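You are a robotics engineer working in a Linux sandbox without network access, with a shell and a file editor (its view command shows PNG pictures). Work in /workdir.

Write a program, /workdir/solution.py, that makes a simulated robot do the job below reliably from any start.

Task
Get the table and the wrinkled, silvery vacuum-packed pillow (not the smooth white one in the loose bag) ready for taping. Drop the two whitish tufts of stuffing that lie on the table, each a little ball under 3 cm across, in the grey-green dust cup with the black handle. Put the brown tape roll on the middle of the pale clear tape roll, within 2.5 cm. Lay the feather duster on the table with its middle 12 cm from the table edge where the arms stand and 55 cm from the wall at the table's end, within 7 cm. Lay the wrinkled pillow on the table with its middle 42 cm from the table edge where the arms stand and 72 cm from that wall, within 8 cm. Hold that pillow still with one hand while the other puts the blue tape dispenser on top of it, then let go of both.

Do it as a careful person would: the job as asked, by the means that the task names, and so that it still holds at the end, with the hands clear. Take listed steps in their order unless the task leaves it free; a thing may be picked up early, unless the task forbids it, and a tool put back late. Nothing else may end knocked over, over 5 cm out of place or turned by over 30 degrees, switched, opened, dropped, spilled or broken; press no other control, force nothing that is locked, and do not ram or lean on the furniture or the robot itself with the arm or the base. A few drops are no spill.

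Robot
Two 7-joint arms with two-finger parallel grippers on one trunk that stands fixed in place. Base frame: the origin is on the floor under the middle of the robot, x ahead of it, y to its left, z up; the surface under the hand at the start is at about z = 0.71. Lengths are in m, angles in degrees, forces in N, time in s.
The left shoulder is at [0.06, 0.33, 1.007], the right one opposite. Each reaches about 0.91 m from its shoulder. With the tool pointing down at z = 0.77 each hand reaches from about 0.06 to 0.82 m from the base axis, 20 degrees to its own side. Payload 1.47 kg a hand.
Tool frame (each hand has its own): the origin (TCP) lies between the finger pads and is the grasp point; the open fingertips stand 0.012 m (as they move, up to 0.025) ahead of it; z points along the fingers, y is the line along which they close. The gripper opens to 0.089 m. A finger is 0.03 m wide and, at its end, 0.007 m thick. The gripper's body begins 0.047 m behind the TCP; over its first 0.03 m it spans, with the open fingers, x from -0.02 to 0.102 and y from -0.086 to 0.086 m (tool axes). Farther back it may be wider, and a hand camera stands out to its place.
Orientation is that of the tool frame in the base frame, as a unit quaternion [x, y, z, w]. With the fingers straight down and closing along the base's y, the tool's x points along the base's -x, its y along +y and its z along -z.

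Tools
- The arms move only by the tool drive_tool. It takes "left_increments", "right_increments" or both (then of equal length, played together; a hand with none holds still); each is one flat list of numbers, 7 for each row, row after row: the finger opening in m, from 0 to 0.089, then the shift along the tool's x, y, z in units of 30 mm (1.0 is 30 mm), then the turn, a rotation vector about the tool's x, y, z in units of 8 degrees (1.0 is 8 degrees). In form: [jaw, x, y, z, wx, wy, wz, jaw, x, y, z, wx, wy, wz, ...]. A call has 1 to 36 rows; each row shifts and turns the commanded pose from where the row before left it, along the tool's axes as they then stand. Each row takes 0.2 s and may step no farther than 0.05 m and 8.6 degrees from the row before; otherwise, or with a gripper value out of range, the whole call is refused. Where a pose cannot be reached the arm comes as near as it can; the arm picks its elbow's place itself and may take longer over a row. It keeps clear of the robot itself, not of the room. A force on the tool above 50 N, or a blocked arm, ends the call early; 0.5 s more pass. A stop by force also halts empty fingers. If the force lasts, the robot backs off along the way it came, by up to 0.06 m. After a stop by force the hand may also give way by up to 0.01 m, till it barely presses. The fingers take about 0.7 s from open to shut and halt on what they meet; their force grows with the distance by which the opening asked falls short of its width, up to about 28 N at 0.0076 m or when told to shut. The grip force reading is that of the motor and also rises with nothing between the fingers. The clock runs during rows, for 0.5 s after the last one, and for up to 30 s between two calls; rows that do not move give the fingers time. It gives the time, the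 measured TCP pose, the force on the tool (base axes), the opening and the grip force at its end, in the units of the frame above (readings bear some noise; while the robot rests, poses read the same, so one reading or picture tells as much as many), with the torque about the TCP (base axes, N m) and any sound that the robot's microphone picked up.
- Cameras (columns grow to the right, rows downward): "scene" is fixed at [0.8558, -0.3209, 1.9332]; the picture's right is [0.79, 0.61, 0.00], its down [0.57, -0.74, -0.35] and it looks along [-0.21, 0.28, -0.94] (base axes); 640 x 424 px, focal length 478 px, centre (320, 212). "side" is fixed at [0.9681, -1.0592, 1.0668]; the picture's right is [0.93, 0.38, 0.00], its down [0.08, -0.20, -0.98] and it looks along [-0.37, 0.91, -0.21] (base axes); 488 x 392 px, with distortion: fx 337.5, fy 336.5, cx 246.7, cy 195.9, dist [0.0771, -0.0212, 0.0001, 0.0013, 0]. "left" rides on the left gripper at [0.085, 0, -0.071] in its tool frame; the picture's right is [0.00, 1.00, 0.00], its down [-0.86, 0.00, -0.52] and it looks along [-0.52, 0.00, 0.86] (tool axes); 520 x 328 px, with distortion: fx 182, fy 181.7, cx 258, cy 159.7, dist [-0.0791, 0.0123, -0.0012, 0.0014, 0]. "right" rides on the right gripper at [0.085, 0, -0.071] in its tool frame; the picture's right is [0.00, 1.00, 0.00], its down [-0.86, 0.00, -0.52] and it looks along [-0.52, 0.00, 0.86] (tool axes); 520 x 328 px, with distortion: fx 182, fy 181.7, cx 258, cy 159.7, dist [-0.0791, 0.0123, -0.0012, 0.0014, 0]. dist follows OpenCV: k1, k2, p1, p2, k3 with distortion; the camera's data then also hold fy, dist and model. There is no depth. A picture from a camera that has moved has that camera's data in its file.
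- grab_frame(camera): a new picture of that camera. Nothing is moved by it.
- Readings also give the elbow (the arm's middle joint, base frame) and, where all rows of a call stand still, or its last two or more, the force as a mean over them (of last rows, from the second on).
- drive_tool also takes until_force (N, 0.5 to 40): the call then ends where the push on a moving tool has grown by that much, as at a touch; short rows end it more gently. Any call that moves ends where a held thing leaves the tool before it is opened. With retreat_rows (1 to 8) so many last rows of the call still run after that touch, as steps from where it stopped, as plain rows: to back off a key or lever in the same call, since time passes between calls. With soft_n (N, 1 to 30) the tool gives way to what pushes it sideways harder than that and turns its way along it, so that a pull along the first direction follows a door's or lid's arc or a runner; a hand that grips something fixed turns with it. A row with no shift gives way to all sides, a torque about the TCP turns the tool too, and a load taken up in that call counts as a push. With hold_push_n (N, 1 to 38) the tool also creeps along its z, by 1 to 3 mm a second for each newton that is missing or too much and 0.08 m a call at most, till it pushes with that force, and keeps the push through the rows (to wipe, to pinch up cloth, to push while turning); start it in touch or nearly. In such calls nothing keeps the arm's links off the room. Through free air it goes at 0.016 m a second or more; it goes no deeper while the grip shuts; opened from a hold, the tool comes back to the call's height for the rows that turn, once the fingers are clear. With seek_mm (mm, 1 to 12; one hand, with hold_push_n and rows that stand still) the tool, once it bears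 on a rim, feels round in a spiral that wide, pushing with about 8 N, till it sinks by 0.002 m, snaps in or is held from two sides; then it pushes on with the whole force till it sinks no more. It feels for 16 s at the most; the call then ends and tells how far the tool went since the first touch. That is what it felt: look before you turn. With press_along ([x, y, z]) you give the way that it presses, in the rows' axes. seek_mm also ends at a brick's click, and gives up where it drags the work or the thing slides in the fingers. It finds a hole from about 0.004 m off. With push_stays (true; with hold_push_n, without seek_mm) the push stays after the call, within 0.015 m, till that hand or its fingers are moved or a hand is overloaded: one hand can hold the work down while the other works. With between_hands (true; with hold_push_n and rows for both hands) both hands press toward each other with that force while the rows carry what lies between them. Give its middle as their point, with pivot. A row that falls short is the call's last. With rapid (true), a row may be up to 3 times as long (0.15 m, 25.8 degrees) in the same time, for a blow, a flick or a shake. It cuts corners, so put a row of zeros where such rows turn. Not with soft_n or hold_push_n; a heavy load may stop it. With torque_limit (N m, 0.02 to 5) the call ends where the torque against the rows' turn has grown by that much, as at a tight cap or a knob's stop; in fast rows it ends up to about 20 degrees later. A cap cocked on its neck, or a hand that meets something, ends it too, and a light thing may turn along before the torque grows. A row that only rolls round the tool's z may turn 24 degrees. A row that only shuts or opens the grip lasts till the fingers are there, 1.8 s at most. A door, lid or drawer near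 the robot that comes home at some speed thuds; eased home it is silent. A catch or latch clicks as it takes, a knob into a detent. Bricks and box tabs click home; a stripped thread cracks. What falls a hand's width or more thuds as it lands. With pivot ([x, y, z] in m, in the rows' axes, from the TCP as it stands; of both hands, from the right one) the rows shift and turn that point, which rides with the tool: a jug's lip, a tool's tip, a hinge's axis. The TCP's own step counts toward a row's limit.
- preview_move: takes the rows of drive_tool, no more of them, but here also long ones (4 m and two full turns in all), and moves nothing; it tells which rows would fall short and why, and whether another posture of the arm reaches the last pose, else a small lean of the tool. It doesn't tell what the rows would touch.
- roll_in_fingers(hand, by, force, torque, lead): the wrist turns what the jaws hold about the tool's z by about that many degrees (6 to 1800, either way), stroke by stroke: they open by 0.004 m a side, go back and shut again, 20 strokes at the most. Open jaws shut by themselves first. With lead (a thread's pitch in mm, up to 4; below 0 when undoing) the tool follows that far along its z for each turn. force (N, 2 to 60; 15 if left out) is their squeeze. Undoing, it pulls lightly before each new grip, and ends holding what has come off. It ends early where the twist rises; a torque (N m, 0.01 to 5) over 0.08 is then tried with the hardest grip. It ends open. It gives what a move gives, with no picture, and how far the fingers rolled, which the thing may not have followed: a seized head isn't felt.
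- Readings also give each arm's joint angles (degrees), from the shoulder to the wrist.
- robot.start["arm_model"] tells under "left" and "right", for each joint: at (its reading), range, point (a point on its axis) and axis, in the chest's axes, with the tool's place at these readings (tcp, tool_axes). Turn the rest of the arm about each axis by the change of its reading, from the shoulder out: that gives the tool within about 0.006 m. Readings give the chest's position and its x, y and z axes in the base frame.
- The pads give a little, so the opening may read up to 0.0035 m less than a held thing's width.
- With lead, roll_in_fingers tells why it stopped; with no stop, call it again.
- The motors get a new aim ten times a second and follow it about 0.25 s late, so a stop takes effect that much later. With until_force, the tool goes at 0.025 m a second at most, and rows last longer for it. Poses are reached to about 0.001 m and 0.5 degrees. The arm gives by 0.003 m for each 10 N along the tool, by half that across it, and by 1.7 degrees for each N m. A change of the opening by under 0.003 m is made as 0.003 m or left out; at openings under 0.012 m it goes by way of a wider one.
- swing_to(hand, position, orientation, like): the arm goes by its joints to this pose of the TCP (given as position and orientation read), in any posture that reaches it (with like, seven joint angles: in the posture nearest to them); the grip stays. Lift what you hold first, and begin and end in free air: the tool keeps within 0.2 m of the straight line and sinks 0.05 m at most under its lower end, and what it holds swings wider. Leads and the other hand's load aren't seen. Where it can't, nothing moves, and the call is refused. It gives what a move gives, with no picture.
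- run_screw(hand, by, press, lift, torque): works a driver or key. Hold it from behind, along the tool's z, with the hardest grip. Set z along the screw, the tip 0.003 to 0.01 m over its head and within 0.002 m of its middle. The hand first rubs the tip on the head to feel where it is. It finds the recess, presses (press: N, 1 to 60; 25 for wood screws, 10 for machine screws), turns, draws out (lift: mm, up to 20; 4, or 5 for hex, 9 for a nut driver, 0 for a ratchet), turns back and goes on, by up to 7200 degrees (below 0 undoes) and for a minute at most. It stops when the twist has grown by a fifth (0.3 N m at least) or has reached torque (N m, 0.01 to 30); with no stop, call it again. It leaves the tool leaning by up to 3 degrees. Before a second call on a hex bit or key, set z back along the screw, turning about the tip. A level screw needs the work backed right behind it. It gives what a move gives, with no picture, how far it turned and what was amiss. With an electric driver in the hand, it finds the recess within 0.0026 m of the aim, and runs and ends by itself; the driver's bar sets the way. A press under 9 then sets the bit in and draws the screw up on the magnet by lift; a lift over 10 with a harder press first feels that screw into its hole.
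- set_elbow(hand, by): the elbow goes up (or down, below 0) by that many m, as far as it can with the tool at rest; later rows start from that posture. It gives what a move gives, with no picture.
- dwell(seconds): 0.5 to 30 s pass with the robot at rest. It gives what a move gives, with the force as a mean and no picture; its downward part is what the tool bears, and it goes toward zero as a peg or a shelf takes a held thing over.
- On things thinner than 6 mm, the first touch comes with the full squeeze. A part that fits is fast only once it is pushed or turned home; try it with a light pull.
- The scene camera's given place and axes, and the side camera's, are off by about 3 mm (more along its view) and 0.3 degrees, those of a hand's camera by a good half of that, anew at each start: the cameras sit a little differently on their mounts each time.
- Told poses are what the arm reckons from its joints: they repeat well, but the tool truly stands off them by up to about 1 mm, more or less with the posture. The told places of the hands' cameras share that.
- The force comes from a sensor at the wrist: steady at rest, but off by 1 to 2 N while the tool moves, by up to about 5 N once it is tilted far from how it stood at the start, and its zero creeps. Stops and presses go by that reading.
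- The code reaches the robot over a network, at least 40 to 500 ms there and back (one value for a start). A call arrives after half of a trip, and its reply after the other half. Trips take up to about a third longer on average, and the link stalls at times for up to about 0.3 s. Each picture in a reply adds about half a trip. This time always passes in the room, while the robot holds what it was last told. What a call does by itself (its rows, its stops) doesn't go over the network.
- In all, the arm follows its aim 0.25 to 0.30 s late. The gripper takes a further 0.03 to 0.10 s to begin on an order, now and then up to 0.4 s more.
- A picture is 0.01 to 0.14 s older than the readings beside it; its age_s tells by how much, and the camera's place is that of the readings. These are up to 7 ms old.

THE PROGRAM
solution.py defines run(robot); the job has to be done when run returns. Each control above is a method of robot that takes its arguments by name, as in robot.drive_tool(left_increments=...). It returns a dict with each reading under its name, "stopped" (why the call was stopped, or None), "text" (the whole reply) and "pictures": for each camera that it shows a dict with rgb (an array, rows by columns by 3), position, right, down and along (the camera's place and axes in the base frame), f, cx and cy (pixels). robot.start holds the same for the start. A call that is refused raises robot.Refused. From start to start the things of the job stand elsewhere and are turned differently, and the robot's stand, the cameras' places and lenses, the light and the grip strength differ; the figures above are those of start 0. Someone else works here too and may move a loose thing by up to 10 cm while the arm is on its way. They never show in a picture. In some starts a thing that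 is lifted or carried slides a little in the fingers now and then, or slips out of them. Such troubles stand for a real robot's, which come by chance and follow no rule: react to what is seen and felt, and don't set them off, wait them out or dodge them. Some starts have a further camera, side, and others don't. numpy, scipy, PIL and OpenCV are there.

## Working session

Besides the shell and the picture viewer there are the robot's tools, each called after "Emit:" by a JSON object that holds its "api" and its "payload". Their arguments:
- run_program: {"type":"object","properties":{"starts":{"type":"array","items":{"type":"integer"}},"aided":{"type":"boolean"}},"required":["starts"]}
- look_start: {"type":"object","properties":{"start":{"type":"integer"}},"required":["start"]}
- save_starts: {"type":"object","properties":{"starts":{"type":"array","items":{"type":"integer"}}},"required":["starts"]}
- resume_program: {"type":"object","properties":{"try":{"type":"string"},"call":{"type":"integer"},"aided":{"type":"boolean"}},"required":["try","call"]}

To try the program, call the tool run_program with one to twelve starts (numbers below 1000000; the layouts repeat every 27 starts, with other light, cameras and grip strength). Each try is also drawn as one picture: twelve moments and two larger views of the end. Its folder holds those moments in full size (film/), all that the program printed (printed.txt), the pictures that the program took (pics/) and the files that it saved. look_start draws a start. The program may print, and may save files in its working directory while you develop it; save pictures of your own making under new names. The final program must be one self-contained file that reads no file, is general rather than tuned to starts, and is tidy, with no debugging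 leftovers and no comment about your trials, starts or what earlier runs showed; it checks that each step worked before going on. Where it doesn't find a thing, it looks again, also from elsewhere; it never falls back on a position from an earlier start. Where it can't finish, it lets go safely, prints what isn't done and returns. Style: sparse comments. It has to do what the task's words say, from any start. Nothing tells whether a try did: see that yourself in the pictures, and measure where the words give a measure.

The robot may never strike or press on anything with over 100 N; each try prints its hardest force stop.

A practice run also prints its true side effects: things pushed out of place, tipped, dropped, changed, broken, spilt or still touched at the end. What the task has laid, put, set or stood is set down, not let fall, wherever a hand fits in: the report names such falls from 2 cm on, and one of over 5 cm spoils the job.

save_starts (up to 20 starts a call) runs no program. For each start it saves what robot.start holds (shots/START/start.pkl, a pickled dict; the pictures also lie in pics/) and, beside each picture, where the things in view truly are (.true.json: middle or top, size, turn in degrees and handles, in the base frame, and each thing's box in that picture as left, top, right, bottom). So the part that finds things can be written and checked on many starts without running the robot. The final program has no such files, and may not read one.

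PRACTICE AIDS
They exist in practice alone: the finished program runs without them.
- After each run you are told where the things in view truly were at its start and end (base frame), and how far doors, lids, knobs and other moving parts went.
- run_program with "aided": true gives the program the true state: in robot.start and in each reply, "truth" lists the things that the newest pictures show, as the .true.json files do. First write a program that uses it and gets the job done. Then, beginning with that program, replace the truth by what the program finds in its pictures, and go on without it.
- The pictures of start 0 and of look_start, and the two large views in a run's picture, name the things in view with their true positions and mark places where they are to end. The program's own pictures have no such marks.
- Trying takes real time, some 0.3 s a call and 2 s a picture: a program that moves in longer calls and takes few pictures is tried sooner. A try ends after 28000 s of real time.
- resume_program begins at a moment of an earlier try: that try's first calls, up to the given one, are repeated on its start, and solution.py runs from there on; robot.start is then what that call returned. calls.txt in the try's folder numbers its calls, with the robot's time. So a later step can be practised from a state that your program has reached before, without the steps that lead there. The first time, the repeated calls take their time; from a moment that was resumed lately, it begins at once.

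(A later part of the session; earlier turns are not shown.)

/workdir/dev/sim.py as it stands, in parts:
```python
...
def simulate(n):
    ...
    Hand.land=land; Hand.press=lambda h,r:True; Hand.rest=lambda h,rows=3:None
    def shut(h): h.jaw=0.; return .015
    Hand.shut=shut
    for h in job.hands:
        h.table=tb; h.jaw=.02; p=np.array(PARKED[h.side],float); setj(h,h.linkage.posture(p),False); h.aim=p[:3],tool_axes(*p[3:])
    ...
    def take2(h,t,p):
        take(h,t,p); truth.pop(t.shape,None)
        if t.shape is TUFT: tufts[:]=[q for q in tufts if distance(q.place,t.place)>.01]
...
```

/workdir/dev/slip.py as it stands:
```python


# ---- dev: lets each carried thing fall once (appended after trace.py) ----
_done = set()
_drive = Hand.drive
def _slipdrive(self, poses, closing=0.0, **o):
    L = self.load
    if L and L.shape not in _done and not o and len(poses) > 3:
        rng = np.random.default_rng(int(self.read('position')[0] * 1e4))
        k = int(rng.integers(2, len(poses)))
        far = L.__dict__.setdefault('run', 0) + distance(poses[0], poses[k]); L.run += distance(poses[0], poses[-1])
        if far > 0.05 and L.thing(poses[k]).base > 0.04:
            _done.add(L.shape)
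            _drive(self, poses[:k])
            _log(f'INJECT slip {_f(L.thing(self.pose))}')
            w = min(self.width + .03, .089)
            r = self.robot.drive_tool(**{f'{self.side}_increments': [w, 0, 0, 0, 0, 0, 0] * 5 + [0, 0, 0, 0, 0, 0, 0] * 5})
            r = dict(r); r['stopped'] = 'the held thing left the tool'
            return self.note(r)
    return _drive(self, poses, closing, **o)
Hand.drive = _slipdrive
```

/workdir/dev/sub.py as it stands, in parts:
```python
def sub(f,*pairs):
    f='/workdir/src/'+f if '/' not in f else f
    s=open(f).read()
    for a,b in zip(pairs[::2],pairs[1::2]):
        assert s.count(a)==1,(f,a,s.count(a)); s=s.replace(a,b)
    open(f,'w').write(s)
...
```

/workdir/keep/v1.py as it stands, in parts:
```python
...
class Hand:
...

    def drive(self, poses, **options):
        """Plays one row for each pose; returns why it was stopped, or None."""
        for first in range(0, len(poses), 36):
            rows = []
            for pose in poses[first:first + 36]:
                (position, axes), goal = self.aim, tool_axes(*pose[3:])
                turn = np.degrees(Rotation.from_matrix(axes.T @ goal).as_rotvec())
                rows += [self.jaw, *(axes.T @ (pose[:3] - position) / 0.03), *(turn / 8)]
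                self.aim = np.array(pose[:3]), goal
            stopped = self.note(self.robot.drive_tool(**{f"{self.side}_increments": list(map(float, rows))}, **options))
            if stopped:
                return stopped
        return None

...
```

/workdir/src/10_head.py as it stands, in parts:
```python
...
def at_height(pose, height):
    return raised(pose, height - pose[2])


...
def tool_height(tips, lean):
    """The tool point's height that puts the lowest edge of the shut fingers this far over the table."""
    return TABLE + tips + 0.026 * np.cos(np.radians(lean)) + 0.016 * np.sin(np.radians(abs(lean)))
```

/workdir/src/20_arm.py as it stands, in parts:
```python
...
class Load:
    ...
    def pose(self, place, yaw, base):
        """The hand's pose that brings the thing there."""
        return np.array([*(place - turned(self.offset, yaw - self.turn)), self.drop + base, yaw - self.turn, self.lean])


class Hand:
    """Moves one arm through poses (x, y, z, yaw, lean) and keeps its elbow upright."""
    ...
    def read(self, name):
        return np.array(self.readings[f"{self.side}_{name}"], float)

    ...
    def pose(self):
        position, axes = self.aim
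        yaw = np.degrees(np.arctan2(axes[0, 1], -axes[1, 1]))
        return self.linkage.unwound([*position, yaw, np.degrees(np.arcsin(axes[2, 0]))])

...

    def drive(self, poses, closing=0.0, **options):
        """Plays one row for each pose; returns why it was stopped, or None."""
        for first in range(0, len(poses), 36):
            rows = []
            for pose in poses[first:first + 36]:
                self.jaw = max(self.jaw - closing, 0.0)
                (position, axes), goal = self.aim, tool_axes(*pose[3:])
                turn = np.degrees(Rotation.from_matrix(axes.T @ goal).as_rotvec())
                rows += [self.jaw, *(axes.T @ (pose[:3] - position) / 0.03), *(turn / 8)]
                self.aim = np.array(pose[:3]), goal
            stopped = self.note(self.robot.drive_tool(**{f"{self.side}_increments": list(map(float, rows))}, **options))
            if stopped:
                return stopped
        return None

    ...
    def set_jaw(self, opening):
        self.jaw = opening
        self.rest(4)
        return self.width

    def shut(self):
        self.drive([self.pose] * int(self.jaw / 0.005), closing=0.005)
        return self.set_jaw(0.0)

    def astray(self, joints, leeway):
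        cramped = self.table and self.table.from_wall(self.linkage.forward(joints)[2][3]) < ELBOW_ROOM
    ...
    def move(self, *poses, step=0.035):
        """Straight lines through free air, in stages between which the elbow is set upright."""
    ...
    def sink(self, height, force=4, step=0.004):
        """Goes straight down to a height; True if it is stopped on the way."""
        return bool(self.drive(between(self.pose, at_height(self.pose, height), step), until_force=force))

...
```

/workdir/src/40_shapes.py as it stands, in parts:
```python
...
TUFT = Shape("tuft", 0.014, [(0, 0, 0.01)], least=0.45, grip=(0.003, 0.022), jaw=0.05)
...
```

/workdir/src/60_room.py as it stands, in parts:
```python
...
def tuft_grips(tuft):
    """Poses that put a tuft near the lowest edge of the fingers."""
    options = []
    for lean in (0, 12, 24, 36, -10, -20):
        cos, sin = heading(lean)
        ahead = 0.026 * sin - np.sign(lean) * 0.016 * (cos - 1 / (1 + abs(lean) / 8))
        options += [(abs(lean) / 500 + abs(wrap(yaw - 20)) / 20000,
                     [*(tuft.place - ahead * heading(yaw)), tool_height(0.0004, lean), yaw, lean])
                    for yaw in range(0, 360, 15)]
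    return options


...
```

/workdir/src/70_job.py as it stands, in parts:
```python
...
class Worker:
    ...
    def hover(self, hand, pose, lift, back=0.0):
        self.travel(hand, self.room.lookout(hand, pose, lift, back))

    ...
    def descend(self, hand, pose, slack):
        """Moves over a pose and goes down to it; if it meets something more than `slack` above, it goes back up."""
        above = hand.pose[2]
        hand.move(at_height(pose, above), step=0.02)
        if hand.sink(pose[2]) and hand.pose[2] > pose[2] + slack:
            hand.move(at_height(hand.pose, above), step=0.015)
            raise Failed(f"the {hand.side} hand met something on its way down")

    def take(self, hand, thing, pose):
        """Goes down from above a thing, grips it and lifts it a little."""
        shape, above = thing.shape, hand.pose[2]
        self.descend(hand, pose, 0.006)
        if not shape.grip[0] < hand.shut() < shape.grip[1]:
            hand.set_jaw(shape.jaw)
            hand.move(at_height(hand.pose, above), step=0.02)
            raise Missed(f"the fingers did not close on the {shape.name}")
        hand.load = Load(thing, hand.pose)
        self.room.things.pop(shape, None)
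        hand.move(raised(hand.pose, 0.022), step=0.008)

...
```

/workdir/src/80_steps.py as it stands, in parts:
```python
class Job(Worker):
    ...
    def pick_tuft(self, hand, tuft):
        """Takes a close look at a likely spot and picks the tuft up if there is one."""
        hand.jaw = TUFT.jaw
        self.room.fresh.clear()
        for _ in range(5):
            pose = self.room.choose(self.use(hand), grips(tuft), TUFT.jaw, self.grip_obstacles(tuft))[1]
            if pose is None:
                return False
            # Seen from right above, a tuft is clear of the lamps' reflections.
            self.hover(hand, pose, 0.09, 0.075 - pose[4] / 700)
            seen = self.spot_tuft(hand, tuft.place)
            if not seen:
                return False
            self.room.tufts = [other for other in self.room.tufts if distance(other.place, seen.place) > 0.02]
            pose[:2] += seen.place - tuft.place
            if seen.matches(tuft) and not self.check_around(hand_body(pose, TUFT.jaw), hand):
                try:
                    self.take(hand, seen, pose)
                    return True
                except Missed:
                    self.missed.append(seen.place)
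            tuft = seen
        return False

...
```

```bash
cd /workdir && python3 - <<'E'
exec(open('dev/sub.py').read())
sub('20_arm.py','def drive(self, poses, closing=0.0, **options):','def drive(self, poses, **options):',
'''                self.jaw = max(self.jaw - closing, 0.0)
''','',
'''    def shut(self):
        self.drive([self.pose] * int(self.jaw / 0.005), closing=0.005)
        return self.set_jaw(0.0)

''','')
sub('70_job.py','''        if not shape.grip[0] < hand.shut() < shape.grip[1]:
''','''        if shape is TUFT:
            # Only fingertips that touch the table get below a tuft's middle.
            hand.set_jaw(0.028)
            hand.sink(pose[2] - 0.005, 1.5, 0.001)
        if not shape.grip[0] < hand.set_jaw(0.0) < shape.grip[1]:
''','''        above = hand.pose[2]
        hand.move(at_height(pose, above), step=0.02)
''','''        hand.aim = hand.read("position"), hand.aim[1]
        above = hand.pose[2]
        hand.move(at_height(pose, above), step=0.02)
''')
sub('60_room.py','tool_height(0.0004, lean)','tool_height(0.001, lean)')
sub('80_steps.py','''            self.hover(hand, pose, 0.09, 0.075 - pose[4] / 700)
''','''            lean = max(pose[4], 0)
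            self.hover(hand, np.r_[pose[:4], lean], 0.09, 0.07 - lean / 700)
''')
sub('dev/sim.py','''    def shut(h): h.jaw=0.; return .015
    Hand.shut=shut
''','''    def set_jaw(h,w): h.jaw=w; return w or (.015 if st.get('taking') else 0)
    Hand.set_jaw=set_jaw
''','take(h,t,p); truth.pop',"st['taking']=1; take(h,t,p); st['taking']=0; truth.pop")
sub('dev/slip.py','poses, closing=0.0, **o','poses, **o','poses, closing, **o','poses, **o')
E
grep -vE "set_jaw R|check_around.*False|sink . .*False|sweep| land " runs/024_start3/log.txt | sed -n '/INJECT slip <disp/,$p' | cut -c1-150 | head -48; grep -vE "set_jaw R|check_around.*False|sweep" runs/024_start10/log.txt | sed -n '/> set_aside L$/,$p;/600.2 #310/,$p' | uniq | cut -c1-150 | head -30
```

```text
 480.8 #310   INJECT slip <dispenser 0.369,0.365 y-126 b0.121 s1.00 e53>
 480.8 #311   SOUND ['heard: click, click']
 484.2 #311  ! set_aside L .: Slipped the tape dispenser slipped out of the fingers
 484.2 #311 ! lay_duster : Slipped the tape dispenser slipped out of the fingers
 484.2 #311 > recover the tape dispenser slipped out of the fingers
 487.7 #314 > lay_duster 
 495.8 #324   locate tape dispenser -> <dispenser 0.247,0.447 y-128 b0.000 s0.91 e5>
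 495.8 #324  check_around [0.303 0.159 0.250 0.710] -> True
 495.8 #324  > pick L feather duster
 500.2 #326   observe L feather duster -> <duster 0.928,0.487 y9 b0.000 s1.00 e2>
 513.5 #335    locate_pillow  -> <pillow 0.825,0.044 y100 b0.000 s0.12 e6>
 513.5 #335   check_around . L -> True
 522.2 #338   observe L feather duster -> <duster 0.926,0.489 y10 b0.000 s1.00 e5>
 522.2 #338   > take L <duster 0.926,0.489 y10 b0.000 s1.00 e5> [0.867 0.479 0.744 10 28]
 534.2 #342    set_jaw L 0.000 -> 0.037 z0.7445 F5.7 w0.0367
 538.6 #344  INJECT slip <duster 0.789,0.397 y-17 b0.091 s1.00 e167>
 538.6 #345  SOUND ['heard: thud']
 542.1 #345 ! lay_duster : Slipped the feather duster slipped out of the fingers
 542.1 #345 > recover the feather duster slipped out of the fingers
 554.9 #354 locate feather duster -> <duster 0.805,0.427 y4 b0.000 s1.00 e5>
 554.9 #354 > lay_duster 
 562.9 #358  check_around [0.303 0.159 0.250 0.710] -> True
 562.9 #358  > pick L feather duster
 567.0 #360   observe L feather duster -> <duster 0.791,0.431 y6 b0.000 s0.99 e20>
 581.6 #369    locate_pillow  -> <pillow 0.825,0.043 y100 b0.000 s0.12 e5>
 581.6 #369   check_around . L -> True
 591.3 #373   observe L feather duster -> <duster 0.807,0.428 y4 b0.000 s0.99 e4>
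 592.5 #375   observe L feather duster -> <duster 0.793,0.428 y5 b0.000 s0.97 e17>
 592.5 #375   > take L <duster 0.793,0.428 y5 b0.000 s0.97 e17> [0.734 0.422 0.740 5 0.000]
 604.1 #379    set_jaw L 0.000 -> 0.038 z0.7400 F9.3 w0.0381
 611.8 #382  observe L -> None held <duster 0.303,0.159 y80 b0.121 s1.00 e15>
 611.8 #382  > put L [0.293 0.099 0.740 80 0.000]
 621.6 #386    sink L 0.726 2.500 0.003 -> True z0.7484 F0.1 w0.0381
 623.8 #388    sink L 0.726 2.500 0.003 -> True z0.7485 F0.3 w0.0381
 626.7 #390   set_jaw L 0.085 -> 0.085 z0.7485 F-0.2 w0.0853
 633.2 #396 locate feather duster -> <duster 0.305,0.172 y78 b0.000 s0.99 e2>
 633.2 #396 > lay_pillow 
 641.3 #403  check_around . -> True
 641.3 #403  > press_pillow R [0.786 0.034 0.792 27 24] 0.080 5
 652.3 #408    sink R 0.767 2 0.004 -> True z0.7886 F0.3 w0.0805
 662.1 #416   press R 4.400 -> True z0.7802 F5.5 w0.0805
 662.1 #416  press_pillow  -> -0.600
 676.6 #427  locate_pillow  -> <pillow 0.604,-0.019 y100 b0.000 s0.11 e9>
 676.6 #427 > load_pillow 
 676.6 #427  > press_pillow R [0.633 -0.176 0.797 15 0.000] 0.040 8.500
 686.2 #432    sink R 0.772 2 0.004 -> True z0.7920 F0.9 w0.0397
 700.2 #444   press R 8.100 -> True z0.7788 F9.2 w0.0405
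 700.2 #444  press_pillow  -> -0.400
 600.2 #310  > set_aside L
 603.5 #312   observe L -> None held <duster 0.422,0.053 y-35 b0.091 s1.00 e72>
 603.5 #312   > put L [0.373 0.087 0.740 -35 0.000]
 607.7 #314    sink L 0.760 -> True z0.8126 F0.2 w0.0171
 609.0 #315   ! put L [0.373 0.087 0.740 -35 0.000]: Failed the left hand met something on its way down
 609.0 #315  ! set_aside L: Failed the left hand met something on its way down
 610.1 #316  > set_aside L
 611.8 #318   observe L -> None held <duster 0.422,0.053 y-35 b0.091 s1.00 e74>
 611.8 #318   > put L [0.373 0.088 0.740 -35 0.000]
 615.8 #320    sink L 0.760 -> True z0.8120 F0.3 w0.0171
 617.1 #321   ! put L [0.373 0.088 0.740 -35 0.000]: Failed the left hand met something on its way down
 617.1 #321  ! set_aside L: Failed the left hand met something on its way down
 618.3 #322  > let_go L
 620.5 #323    sink L 0.730 2.500 0.004 -> True z0.8120 F0.1 w0.0171
 623.4 #325    sink L 0.730 2.500 0.004 -> True z0.8117 F0.2 w0.0171
 626.2 #327    sink L 0.730 2.500 0.004 -> True z0.8115 F0.0 w0.0171
 627.6 #328   land L 0.730 2.500 -> True z0.8115 F0.2 w0.0171
 629.9 #329   set_jaw L 0.085 -> 0.085 z0.8115 F-0.2 w0.0851
 643.5 #338 locate feather duster -> <duster 0.349,0.080 y-23 b0.000 s0.78 e9>
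 663.9 #349 locate_pillow  -> <pillow 0.826,-0.061 y101 b0.000 s0.12 e6>
 663.9 #349 > lay_pillow 
 674.5 #355  check_around . -> True
 674.5 #355  > press_pillow R [0.768 -0.076 0.791 20 12] 0.080 5
 688.5 #360   sink R 0.816 -> False z0.8157 F0.3 w0.0794
 692.8 #362    sink R 0.766 2 0.004 -> True z0.7862 F1.4 w0.0802
 694.3 #363   land R 0.766 2 -> True z0.7862 F1.3 w0.0802
 703.4 #369   press R 5.300 -> True z0.7790 F5.8 w0.0806
 703.4 #369  press_pillow  -> 0.300
 721.8 #380  locate_pillow  -> <pillow 0.613,-0.125 y96 b0.000 s0.11 e8>
 721.8 #380 > load_pillow 
```

```bash
cd /workdir && cat dev/build.sh && wc -l src/*.py && ls dev keep runs 2>/dev/null | head -100
```

```text
#!/bin/sh
# usage: dev/build.sh [extra files appended]
cd /workdir && cat src/*.py "$@" > solution.py && python3 -c "import ast;ast.parse(open('solution.py').read())" && wc -l solution.py
  110 src/10_head.py
  240 src/20_arm.py
  143 src/30_view.py
  170 src/40_shapes.py
  116 src/50_table.py
  187 src/60_room.py
  320 src/70_job.py
  285 src/80_steps.py
 1571 total
dev:
build.sh
clutter.npy
dig.sh
e1.py
e2.py
e3.py
e4.py
e5.py
e6.py
e7.py
e7m.py
explib.py
load.py
montage.py
pic.py
show.py
sim.py
slip.py
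sub.py
survey_exp.py
t_a.py
t_disp.py
t_fing.py
t_gain.py
t_ortho.py
t_perview.py
t_plan.py
t_reg.py
t_rolls.py
t_shapes.py
t_stereo.py
t_table.py
t_tuft.py
t_tuft2.py
t_tuftclose.py
t_tuftcrop.py
t_tuftprof.py
t_tuftvar.py
t_tuftview.py
t_warm.py
trace.py
vis.py

keep:
v1.py
v2_trace.py

runs:
003_start16
004_start0
005_start0
006_start0
007_start0
008_start27
009_start1
009_start5
010_start15
010_start17
010_start18
010_start2
010_start24
010_start25
010_start28
010_start3
010_start36
010_start37
011_start2
012_start2
013_start11
013_start4
013_start6
013_start7
014_start4
015_start17
015_start4
015_start8
015_start9
016_start40
016_start41
016_start46
016_start47
016_start48
016_start49
016_start50
016_start53
017_start48
018_start40
018_start41
018_start42
018_start44
018_start48
018_start51
019_start41
020_start0
021_start40
021_start41
021_start48
021_start54
021_start55
```

```bash
cd /workdir && cat src/10_head.py src/20_arm.py src/30_view.py
```

```text
"""Readies the packing table: tufts into the cup, roll on roll, duster and pillow laid, dispenser on the pillow."""
import copy
import functools
import itertools

import cv2
import numpy as np
from scipy import ndimage
from scipy.spatial.transform import Rotation

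TABLE, DEPTH = 0.71, 0.92
ELBOW_ROOM = 0.16
LEEWAY = 0.1  # how far someone may have moved a thing since it was last seen
PARKED = {"left": (0.38, 0.33, 1.03, 0, 10), "right": (0.38, -0.40, 1.03, 0, 10)}
POSE_SCALE = np.array([1, 1, 1, 0.002, 0.002])


class Failed(Exception):
    """A step cannot be finished."""


class Missed(Failed):
    """The fingers did not get hold of a thing."""


class Slipped(Failed):
    """The carried thing has left the fingers."""

    def __init__(self, thing):
        super().__init__(f"the {thing.shape.name} slipped out of the fingers")
        self.thing = thing


def wrap(angle):
    return (angle + 180.0) % 360.0 - 180.0


def heading(angle):
    return np.array([np.cos(np.radians(angle)), np.sin(np.radians(angle))])


def bearing(vector):
    return float(np.degrees(np.arctan2(vector[1], vector[0])))


def distance(a, b):
    return float(np.linalg.norm(np.asarray(a)[:2] - np.asarray(b)[:2]))


def turned(points, angle):
    c, s = heading(angle)
    return np.asarray(points, float) @ np.array([[c, s], [-s, c]])


def tool_axes(yaw, lean):
    """Fingers down with the camera toward yaw; lean tips the fingers to the camera's side."""
    (c, s), (a, b) = heading(yaw), heading(lean)
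    return np.array([[c * a, s, c * b], [s * a, -c, s * b], [b, 0.0, -a]])


def between(start, end, step=0.035, turn=7.0):
    """Evenly spaced poses (x, y, z, yaw, lean) after start, up to end."""
    gap = np.asarray(end, float) - start
    count = int(np.ceil(max(np.linalg.norm(gap[:3]) / step, np.hypot(*gap[3:]) / turn, 1)))
    return start + np.outer(np.arange(1, count + 1) / count, gap)


def polyline(poses, step):
    return np.concatenate([poses[:1], *(between(a, b, step, 200 * step) for a, b in zip(poses, poses[1:]))])


def raised(pose, by):
    return np.asarray(pose, float) + [0, 0, by, 0, 0]


def at_height(pose, height):
    return raised(pose, height - pose[2])


def fingertip(jaw):
    """How far the fingertips stand ahead of the tool point."""
    return float(np.interp(jaw, [0.0, 0.015, 0.03, 0.05, 0.07, 0.089], [0.025, 0.0259, 0.0257, 0.0236, 0.0194, 0.0129]))


def corners(xs, ys, zs):
    return np.array([(x, y, z) for x in xs for y in ys for z in zs])


def gripper_parts(jaw):
    """Convex pieces of the gripper in its tool frame."""
    tip, half = fingertip(jaw), jaw / 2
    parts = [corners((-0.03, 0.022), (-0.056, 0.056), (-0.09, -0.047))]
    for s in (-1, 1):
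        parts.append(np.r_[corners((-0.016, 0.016), (s * half, s * (half + 0.008)), (tip,)),
                           corners((-0.016, 0.016), (s * half, s * (half + 0.02)), (tip - 0.045,))])
        parts.append(np.r_[corners((-0.018, 0.018), (s * half, s * (half + 0.028)), (tip - 0.042, tip - 0.058)),
                           corners((-0.018, 0.018), (s * 0.01, s * (0.062 + 0.4 * half)), (-0.06,))])
    return parts


@functools.cache
def gripper_points(jaw):
    """Points all over the gripper and its camera, in the tool frame."""
    parts = gripper_parts(jaw) + [corners((0.02, 0.104), (-0.03, 0.03), (-0.1, -0.047))]
    return np.unique(np.concatenate([((part[:, None] + part) / 2).reshape(-1, 3) for part in parts]), axis=0)


def tool_height(tips, lean):
    """The tool point's height that puts the lowest edge of the shut fingers this far over the table."""
    return TABLE + tips + 0.026 * np.cos(np.radians(lean)) + 0.016 * np.sin(np.radians(abs(lean)))


EASY = np.array([(-170, 170), (-110, 110), (-20, 20), (30, 179), (-150, 150), (15, 170), (-150, 150)])


class Linkage:
    """Kinematics of one arm in the base frame, joint angles in radians."""

    def __init__(self, start, side):
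        model = start["arm_model"][side]
        origin, chest = np.array(start["chest position"]), np.array(start["chest axes"]).T
        self.zero, self.range = np.radians(model["at"]), np.radians(model["range"])
        self.points = np.array(model["point"]) @ chest.T + origin
        self.axes = np.array(model["axis"]) @ chest.T
        self.axes /= np.linalg.norm(self.axes, axis=1, keepdims=True)
        self.tcp = chest @ model["tcp"] + origin
        self.tool = Rotation.from_matrix(chest @ np.array(model["tool_axes"]).T).as_matrix()
        self.shoulder = self.points[0]

    def forward(self, joints):
        turn, shift, points, axes = np.eye(3), np.zeros(3), [], []
        for point, axis, angle in zip(self.points, self.axes, joints - self.zero):
            points.append(turn @ point + shift)
            axes.append(turn @ axis)
            step = cv2.Rodrigues(axis * angle)[0]
            turn, shift = turn @ step, shift + turn @ (point - step @ point)
        return turn @ self.tcp + shift, turn @ self.tool, np.array(points), np.array(axes)

    def solve(self, pose, joints, rounds, upright=0):
        """Least joint motion to the pose; the first `upright` rounds also raise the elbow."""
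        goal = tool_axes(*pose[3:])
        for k in range(rounds):
            tcp, tool, points, axes = self.forward(joints)
            error = np.r_[pose[:3] - tcp, 0.3 * cv2.Rodrigues(goal @ tool.T)[0].ravel()]
            jacobian = np.vstack([np.cross(axes, tcp - points).T, 0.3 * axes.T])
            inverse = jacobian.T @ np.linalg.inv(jacobian @ jacobian.T + 1e-5 * np.eye(6))
            step = inverse @ error
            if k < upright:
                step -= (np.eye(7) - inverse @ jacobian) @ (joints * [0, 0, 0.9, 0, 0.05, 0, 0])
            step *= min(1.0, 0.3 / (np.abs(step).max() + 1e-9))
            joints = np.clip(joints + step, self.range[:, 0] + 0.02, self.range[:, 1] - 0.02)
        return joints, np.linalg.norm(error)

    def azimuth(self, pose):
        return bearing(pose[:2] - self.shoulder[:2])

    def unwound(self, pose):
        pose = np.array(pose, float)
        pose[3] = self.azimuth(pose) + wrap(pose[3] - self.azimuth(pose))
        return pose

    def posture(self, pose):
        """Joint angles with the elbow on top, or None if the pose is not comfortably reached."""
        pose = self.unwound(pose)
        swing, roll = np.sign([self.axes[0, 2], -self.axes[6] @ self.tool[:, 2]])
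        azimuth = self.azimuth(pose)
        guess = np.radians([swing * azimuth, 10, 0, 110, 0, 60, roll * (pose[3] - azimuth)])
        joints, error = self.solve(pose, guess, 26, upright=20)
        easy = (EASY[:, 0] < np.degrees(joints)) & (np.degrees(joints) < EASY[:, 1])
        return joints if error < 5e-4 and easy.all() else None

    def fold(self, pose):
        """With the elbow on top: about where it stands, seen from above, and how far the wrist is from the shoulder."""
        upper, fore = np.linalg.norm(np.diff(self.points[[1, 3, 5]], axis=0), axis=1)
        stem = (self.tcp - self.points[5]) @ self.tool
        flange = pose[:3] - stem[2] * tool_axes(*pose[3:])[:, 2] - self.shoulder
        out, up = np.hypot(*flange[:2]) - np.hypot(*stem[:2]), flange[2]
        span = np.hypot(out, up)
        bend = np.arccos(np.clip((upper ** 2 + span ** 2 - fore ** 2) / (2 * upper * span), -1, 1))
        return self.shoulder[:2] + upper * np.cos(np.arctan2(up, out) + bend) * heading(bearing(flange)), span

    def swivel(self, joints):
        """How far the elbow hangs out of the upright plane through shoulder and wrist."""
        points = self.forward(joints)[2]
        across = heading(bearing(points[4] - self.shoulder) + 90)
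        return abs((points[3] - self.shoulder)[:2] @ across)


class Load:
    """A thing in the fingers; it stays level as long as the hand keeps its lean."""

    def __init__(self, thing, pose):
        self.shape, self.lean = thing.shape, pose[4]
        self.offset, self.turn = turned(thing.place - pose[:2], -pose[3]), thing.yaw - pose[3]
        self.drop = pose[2] - thing.base

    def thing(self, pose):
        return Thing(self.shape, pose[:2] + turned(self.offset, pose[3]), pose[3] + self.turn, pose[2] - self.drop)

    def pose(self, place, yaw, base):
        """The hand's pose that brings the thing there."""
        return np.array([*(place - turned(self.offset, yaw - self.turn)), self.drop + base, yaw - self.turn, self.lean])


class Hand:
    """Moves one arm through poses (x, y, z, yaw, lean) and keeps its elbow upright."""

    def __init__(self, robot, side, readings):
        self.robot, self.side, self.readings = robot, side, readings
        self.linkage = Linkage(robot.start, side)
        self.jaw, self.parked = 0.089, np.array(PARKED[side])
        self.load = self.table = self.other = None
        self.pressing = False
        self.aim = self.measured()

    def read(self, name):
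        return np.array(self.readings[f"{self.side}_{name}"], float)

    def measured(self):
        return self.read("position"), Rotation.from_quat(self.read("orientation")).as_matrix()

    @property
    def joints(self):
        return np.radians(self.read("joint angles"))

    @property
    def width(self):
        return float(self.read("gripper_width"))

    @property
    def pose(self):
        position, axes = self.aim
        yaw = np.degrees(np.arctan2(axes[0, 1], -axes[1, 1]))
        return self.linkage.unwound([*position, yaw, np.degrees(np.arcsin(axes[2, 0]))])

    @property
    def upward_force(self):
        return self.read("force")[2]

    def parts(self):
        """Convex pieces of the gripper and the forearm as they stand."""
        position, axes = self.measured()
        elbow, wrist = self.linkage.forward(self.joints)[2][[3, 5]]
        block = corners(*[(-0.06, 0.06)] * 3)
        return ([position + part @ axes.T for part in gripper_parts(self.width)],
                [np.r_[wrist + block, end + block] for end in (elbow, position - 0.1 * axes[:, 2])])

    def note(self, reply):
        self.readings.update(reply)
        if reply["stopped"]:
            self.aim = self.measured()
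        if self.load and self.width < self.load.shape.grip[0]:
            thing, self.load = self.load.thing(self.pose), None
            raise Slipped(thing)
        return reply["stopped"]

    def drive(self, poses, **options):
        """Plays one row for each pose; returns why it was stopped, or None."""
        for first in range(0, len(poses), 36):
            rows = []
            for pose in poses[first:first + 36]:
                (position, axes), goal = self.aim, tool_axes(*pose[3:])
                turn = np.degrees(Rotation.from_matrix(axes.T @ goal).as_rotvec())
                rows += [self.jaw, *(axes.T @ (pose[:3] - position) / 0.03), *(turn / 8)]
                self.aim = np.array(pose[:3]), goal
            stopped = self.note(self.robot.drive_tool(**{f"{self.side}_increments": list(map(float, rows))}, **options))
            if stopped:
                return stopped
        return None

    def swing(self, pose):
        joints = self.linkage.posture(pose)
        if joints is None:
            return False
        axes = tool_axes(*pose[3:])
        try:
            reply = self.robot.swing_to(hand=self.side, position=list(map(float, pose[:3])),
                                        orientation=Rotation.from_matrix(axes).as_quat().tolist(),
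                                        like=np.degrees(joints).tolist())
        except self.robot.Refused:
            return False
        self.aim = np.array(pose[:3], float), axes
        return not self.note(reply)

    def straighten(self):
        if not self.swing(self.pose):
            self.note(self.robot.set_elbow(hand=self.side, by=0.2))

    def rest(self, rows=3):
        for _ in range(3):
            if not self.drive([self.pose] * rows):
                break

    def set_jaw(self, opening):
        self.jaw = opening
        self.rest(4)
        return self.width

    def astray(self, joints, leeway):
        cramped = self.table and self.table.from_wall(self.linkage.forward(joints)[2][3]) < ELBOW_ROOM
        return self.linkage.swivel(joints) > (0.012 if cramped else leeway)

    def move(self, *poses, step=0.035):
        """Straight lines through free air, in stages between which the elbow is set upright."""
        path = polyline([self.pose, *map(self.linkage.unwound, poses)], step)[1:]
        setbacks = 0
        while len(path):
            if self.astray(self.joints, 0.025):
                self.straighten()
            joints, stage = self.joints, [self.pose]
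            for pose in path:
                joints = self.linkage.solve(pose, joints, 2)[0]
                stage.append(pose)
                if len(stage) > 3 and self.astray(joints, 0.04):
                    break
            stopped = self.drive(stage[1:])
            position, axes = self.measured()
            if not stopped and np.linalg.norm(position - self.aim[0]) < 0.004 and np.abs(axes - self.aim[1]).max() < 0.03:
                path = path[len(stage) - 1:]
                continue
            self.aim, setbacks = (position, axes), setbacks + 1
            nearest = np.argmin(np.linalg.norm((stage - self.pose) * POSE_SCALE, axis=1))
            if setbacks > 2 or (stopped and "held thing" not in stopped):
                self.drive(between(self.pose, stage[max(nearest - 1, 0)], 0.02))
                raise Failed(f"the {self.side} arm does not get there: {stopped or 'out of reach'}")
            self.rest()
            path = np.r_[between(self.pose, stage[nearest], step), path[nearest:]]

    def sink(self, height, force=4, step=0.004):
        """Goes straight down to a height; True if it is stopped on the way."""
        return bool(self.drive(between(self.pose, at_height(self.pose, height), step), until_force=force))

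    def land(self, height, force, step=0.004):
        """Like sink, but goes on after a stop at which nothing bears the hand."""
        free = self.upward_force
        for _ in range(4):
            if not self.sink(height, force, step):
                return False
            self.rest()
            if self.upward_force > free + 0.6:
                break
        return True

    def press(self, reading):
        """Sinks in small steps until the force reads that much; False if it does not."""
        for _ in range(16):
            if self.upward_force > reading:
                return True
            self.drive([raised(self.pose, -0.0012)] * 3)
        return False


def lightness(rgb):
    return np.log(rgb.mean(2) + 0.05)


def warmth(rgb):
    rgb = cv2.GaussianBlur(rgb, (0, 0), 0.6)
    return (rgb[..., 0] - rgb[..., 2]) / (rgb.sum(2) + 0.15)


def redness(rgb):
    return (2 * rgb[..., 0] - rgb[..., 1] - rgb[..., 2]) / (rgb.sum(2) + 0.15)


def grain(rgb):
    light = lightness(rgb)
    detail = cv2.GaussianBlur(light, (0, 0), 0.8) - cv2.GaussianBlur(light, (0, 0), 3)
    return detail / np.sqrt(cv2.GaussianBlur(detail * detail, (0, 0), 5) + 1e-4)


def brownness(rgb):
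    return np.clip((warmth(rgb) - 0.11) / 0.08, 0, 1)


def paleness(rgb):
    return np.clip((warmth(rgb) - 0.02) / 0.05, 0, 1) * (1 - cv2.dilate(brownness(rgb), np.ones((5, 5))) ** 2)


# Each channel is scaled so that a clear step in it is about 1.
CHANNELS = {
    "light": lambda rgb: lightness(rgb) / 0.25,
    "brown": brownness,
    "pale": paleness,
    "blue": lambda rgb: np.clip((-warmth(rgb) - 0.04) / 0.055, 0, 1),
    "tint": lambda rgb: redness(rgb) / 0.016,
    "grain": grain,
}


class View:
    """A picture with its camera, the table's colour cast taken out and the robot masked."""

    def __init__(self, picture, camera):
        self.camera = camera
        self.origin = np.array(picture["position"], float)
        self.axes = np.array([picture["right"], picture["down"], picture["along"]], float)
        self.focal = np.array([picture["f"], picture.get("fy", picture["f"])], float)
        self.centre = np.array([picture["cx"], picture["cy"]], float)
        self.dist = np.array(picture.get("dist", np.zeros(5)), float)
        rgb = np.asarray(picture["rgb"], np.float32)
        pixels = rgb[::4, ::4].reshape(-1, 3)
        grey = pixels[(np.ptp(pixels, axis=1) < 0.3 * pixels.max(1)) & (pixels.min(1) > 40) & (pixels.max(1) < 245)]
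        self.rgb = rgb / (np.median(grey, axis=0) if len(grey) > 50 else np.float32(128))
        self.free = np.ones(rgb.shape[:2], np.uint8)
        self.channels = {}

    def channel(self, name):
        if name not in self.channels:
            self.channels[name] = np.float32(CHANNELS[name](self.rgb))
        return self.channels[name]

    def project(self, points):
        local = (np.asarray(points, np.float32) - np.float32(self.origin)) @ np.float32(self.axes.T)
        depth = np.maximum(local[..., 2], 1e-3)
        x, y = np.clip(local[..., 0] / depth, -3, 3), np.clip(local[..., 1] / depth, -3, 3)
        k1, k2, p1, p2, k3 = self.dist.tolist()
        r2 = x * x + y * y
        near = np.minimum(r2, 4.0)
        scale = 1 + near * (k1 + near * (k2 + near * k3))
        u = x * scale + 2 * p1 * x * y + p2 * (r2 + 2 * x * x)
        v = y * scale + p1 * (r2 + 2 * y * y) + 2 * p2 * x * y
        (fx, fy), (cx, cy) = self.focal.tolist(), self.centre.tolist()
        return fx * u + cx, fy * v + cy

    def hide(self, points, margin=3):
        """Masks the convex hull of the points."""
        points = np.asarray(points, float)
        points = points[(points - self.origin) @ self.axes[2] > 0.005]
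        if len(points) > 2:
            hull = cv2.convexHull(np.stack(self.project(points), axis=-1).astype(np.int32))
            cv2.fillConvexPoly(self.free, hull, 0)
            cv2.polylines(self.free, [hull], True, 0, 2 * margin)

    def without(self, things):
        """A copy in which these things are masked too."""
        view = copy.copy(self)
        view.free = self.free.copy()
        for thing in things:
            view.hide(thing.hull())
        return view

    def sample(self, image, points):
        """The image's values at a grid of points, and which of them are in sight."""
        u, v = self.project(points)
        seen = cv2.remap(self.free, u, v, cv2.INTER_NEAREST, borderValue=0) > 0
        return cv2.remap(image, u, v, cv2.INTER_LINEAR, borderMode=cv2.BORDER_REPLICATE), seen


class Grid:
    """A level raster over the table; rows run along x, columns along y."""

    def __init__(self, low, high, cell):
        self.low, self.cell = np.array(low, float), cell
        xs, ys = (np.arange(a, b + cell / 2, cell) for a, b in zip(low, high))
        self.xy = np.stack(np.meshgrid(xs, ys, indexing="ij"), axis=-1).astype(np.float32)

    @classmethod
    def around(cls, centre, half, cell):
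        return cls(np.asarray(centre) - half, np.asarray(centre) + half, cell)

    def at(self, height):
        return np.dstack([self.xy, np.full(self.xy.shape[:2], TABLE + height, np.float32)])

    def distance(self, point):
        return np.hypot(self.xy[..., 0] - float(point[0]), self.xy[..., 1] - float(point[1]))

    def blur(self, image, sigma):
        return cv2.GaussianBlur(np.float32(image), (0, 0), sigma / self.cell)

    def disc(self, diameter):
        return cv2.getStructuringElement(cv2.MORPH_ELLIPSE, (int(diameter / self.cell / 2) * 2 + 1,) * 2)

    def steepness(self, view, spread):
        """A weight that favours what the view sees from right above."""
        return np.exp(-0.5 * (self.distance(view.origin) / (spread * float(view.origin[2] - TABLE))) ** 2)

    def fuse(self, views, channel, height, spread=0.5):
        total, weights = 0.0, 1e-9
        for view in views:
            values, seen = view.sample(view.channel(channel), self.at(height))
            weight = seen * self.steepness(view, spread)
            total, weights = total + weight * values, weights + weight
        return np.float32(total / weights), weights > 1e-4

    def peaks(self, image, apart, count):
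        """The best local maxima as (value, row, column)."""
        image, found = image.copy(), []
        for _ in range(count):
            row, column = np.unravel_index(np.argmax(image), image.shape)
            found.append((float(image[row, column]), row, column))
            image[self.distance(self.xy[row, column]) < apart] = -np.inf
        return found
```

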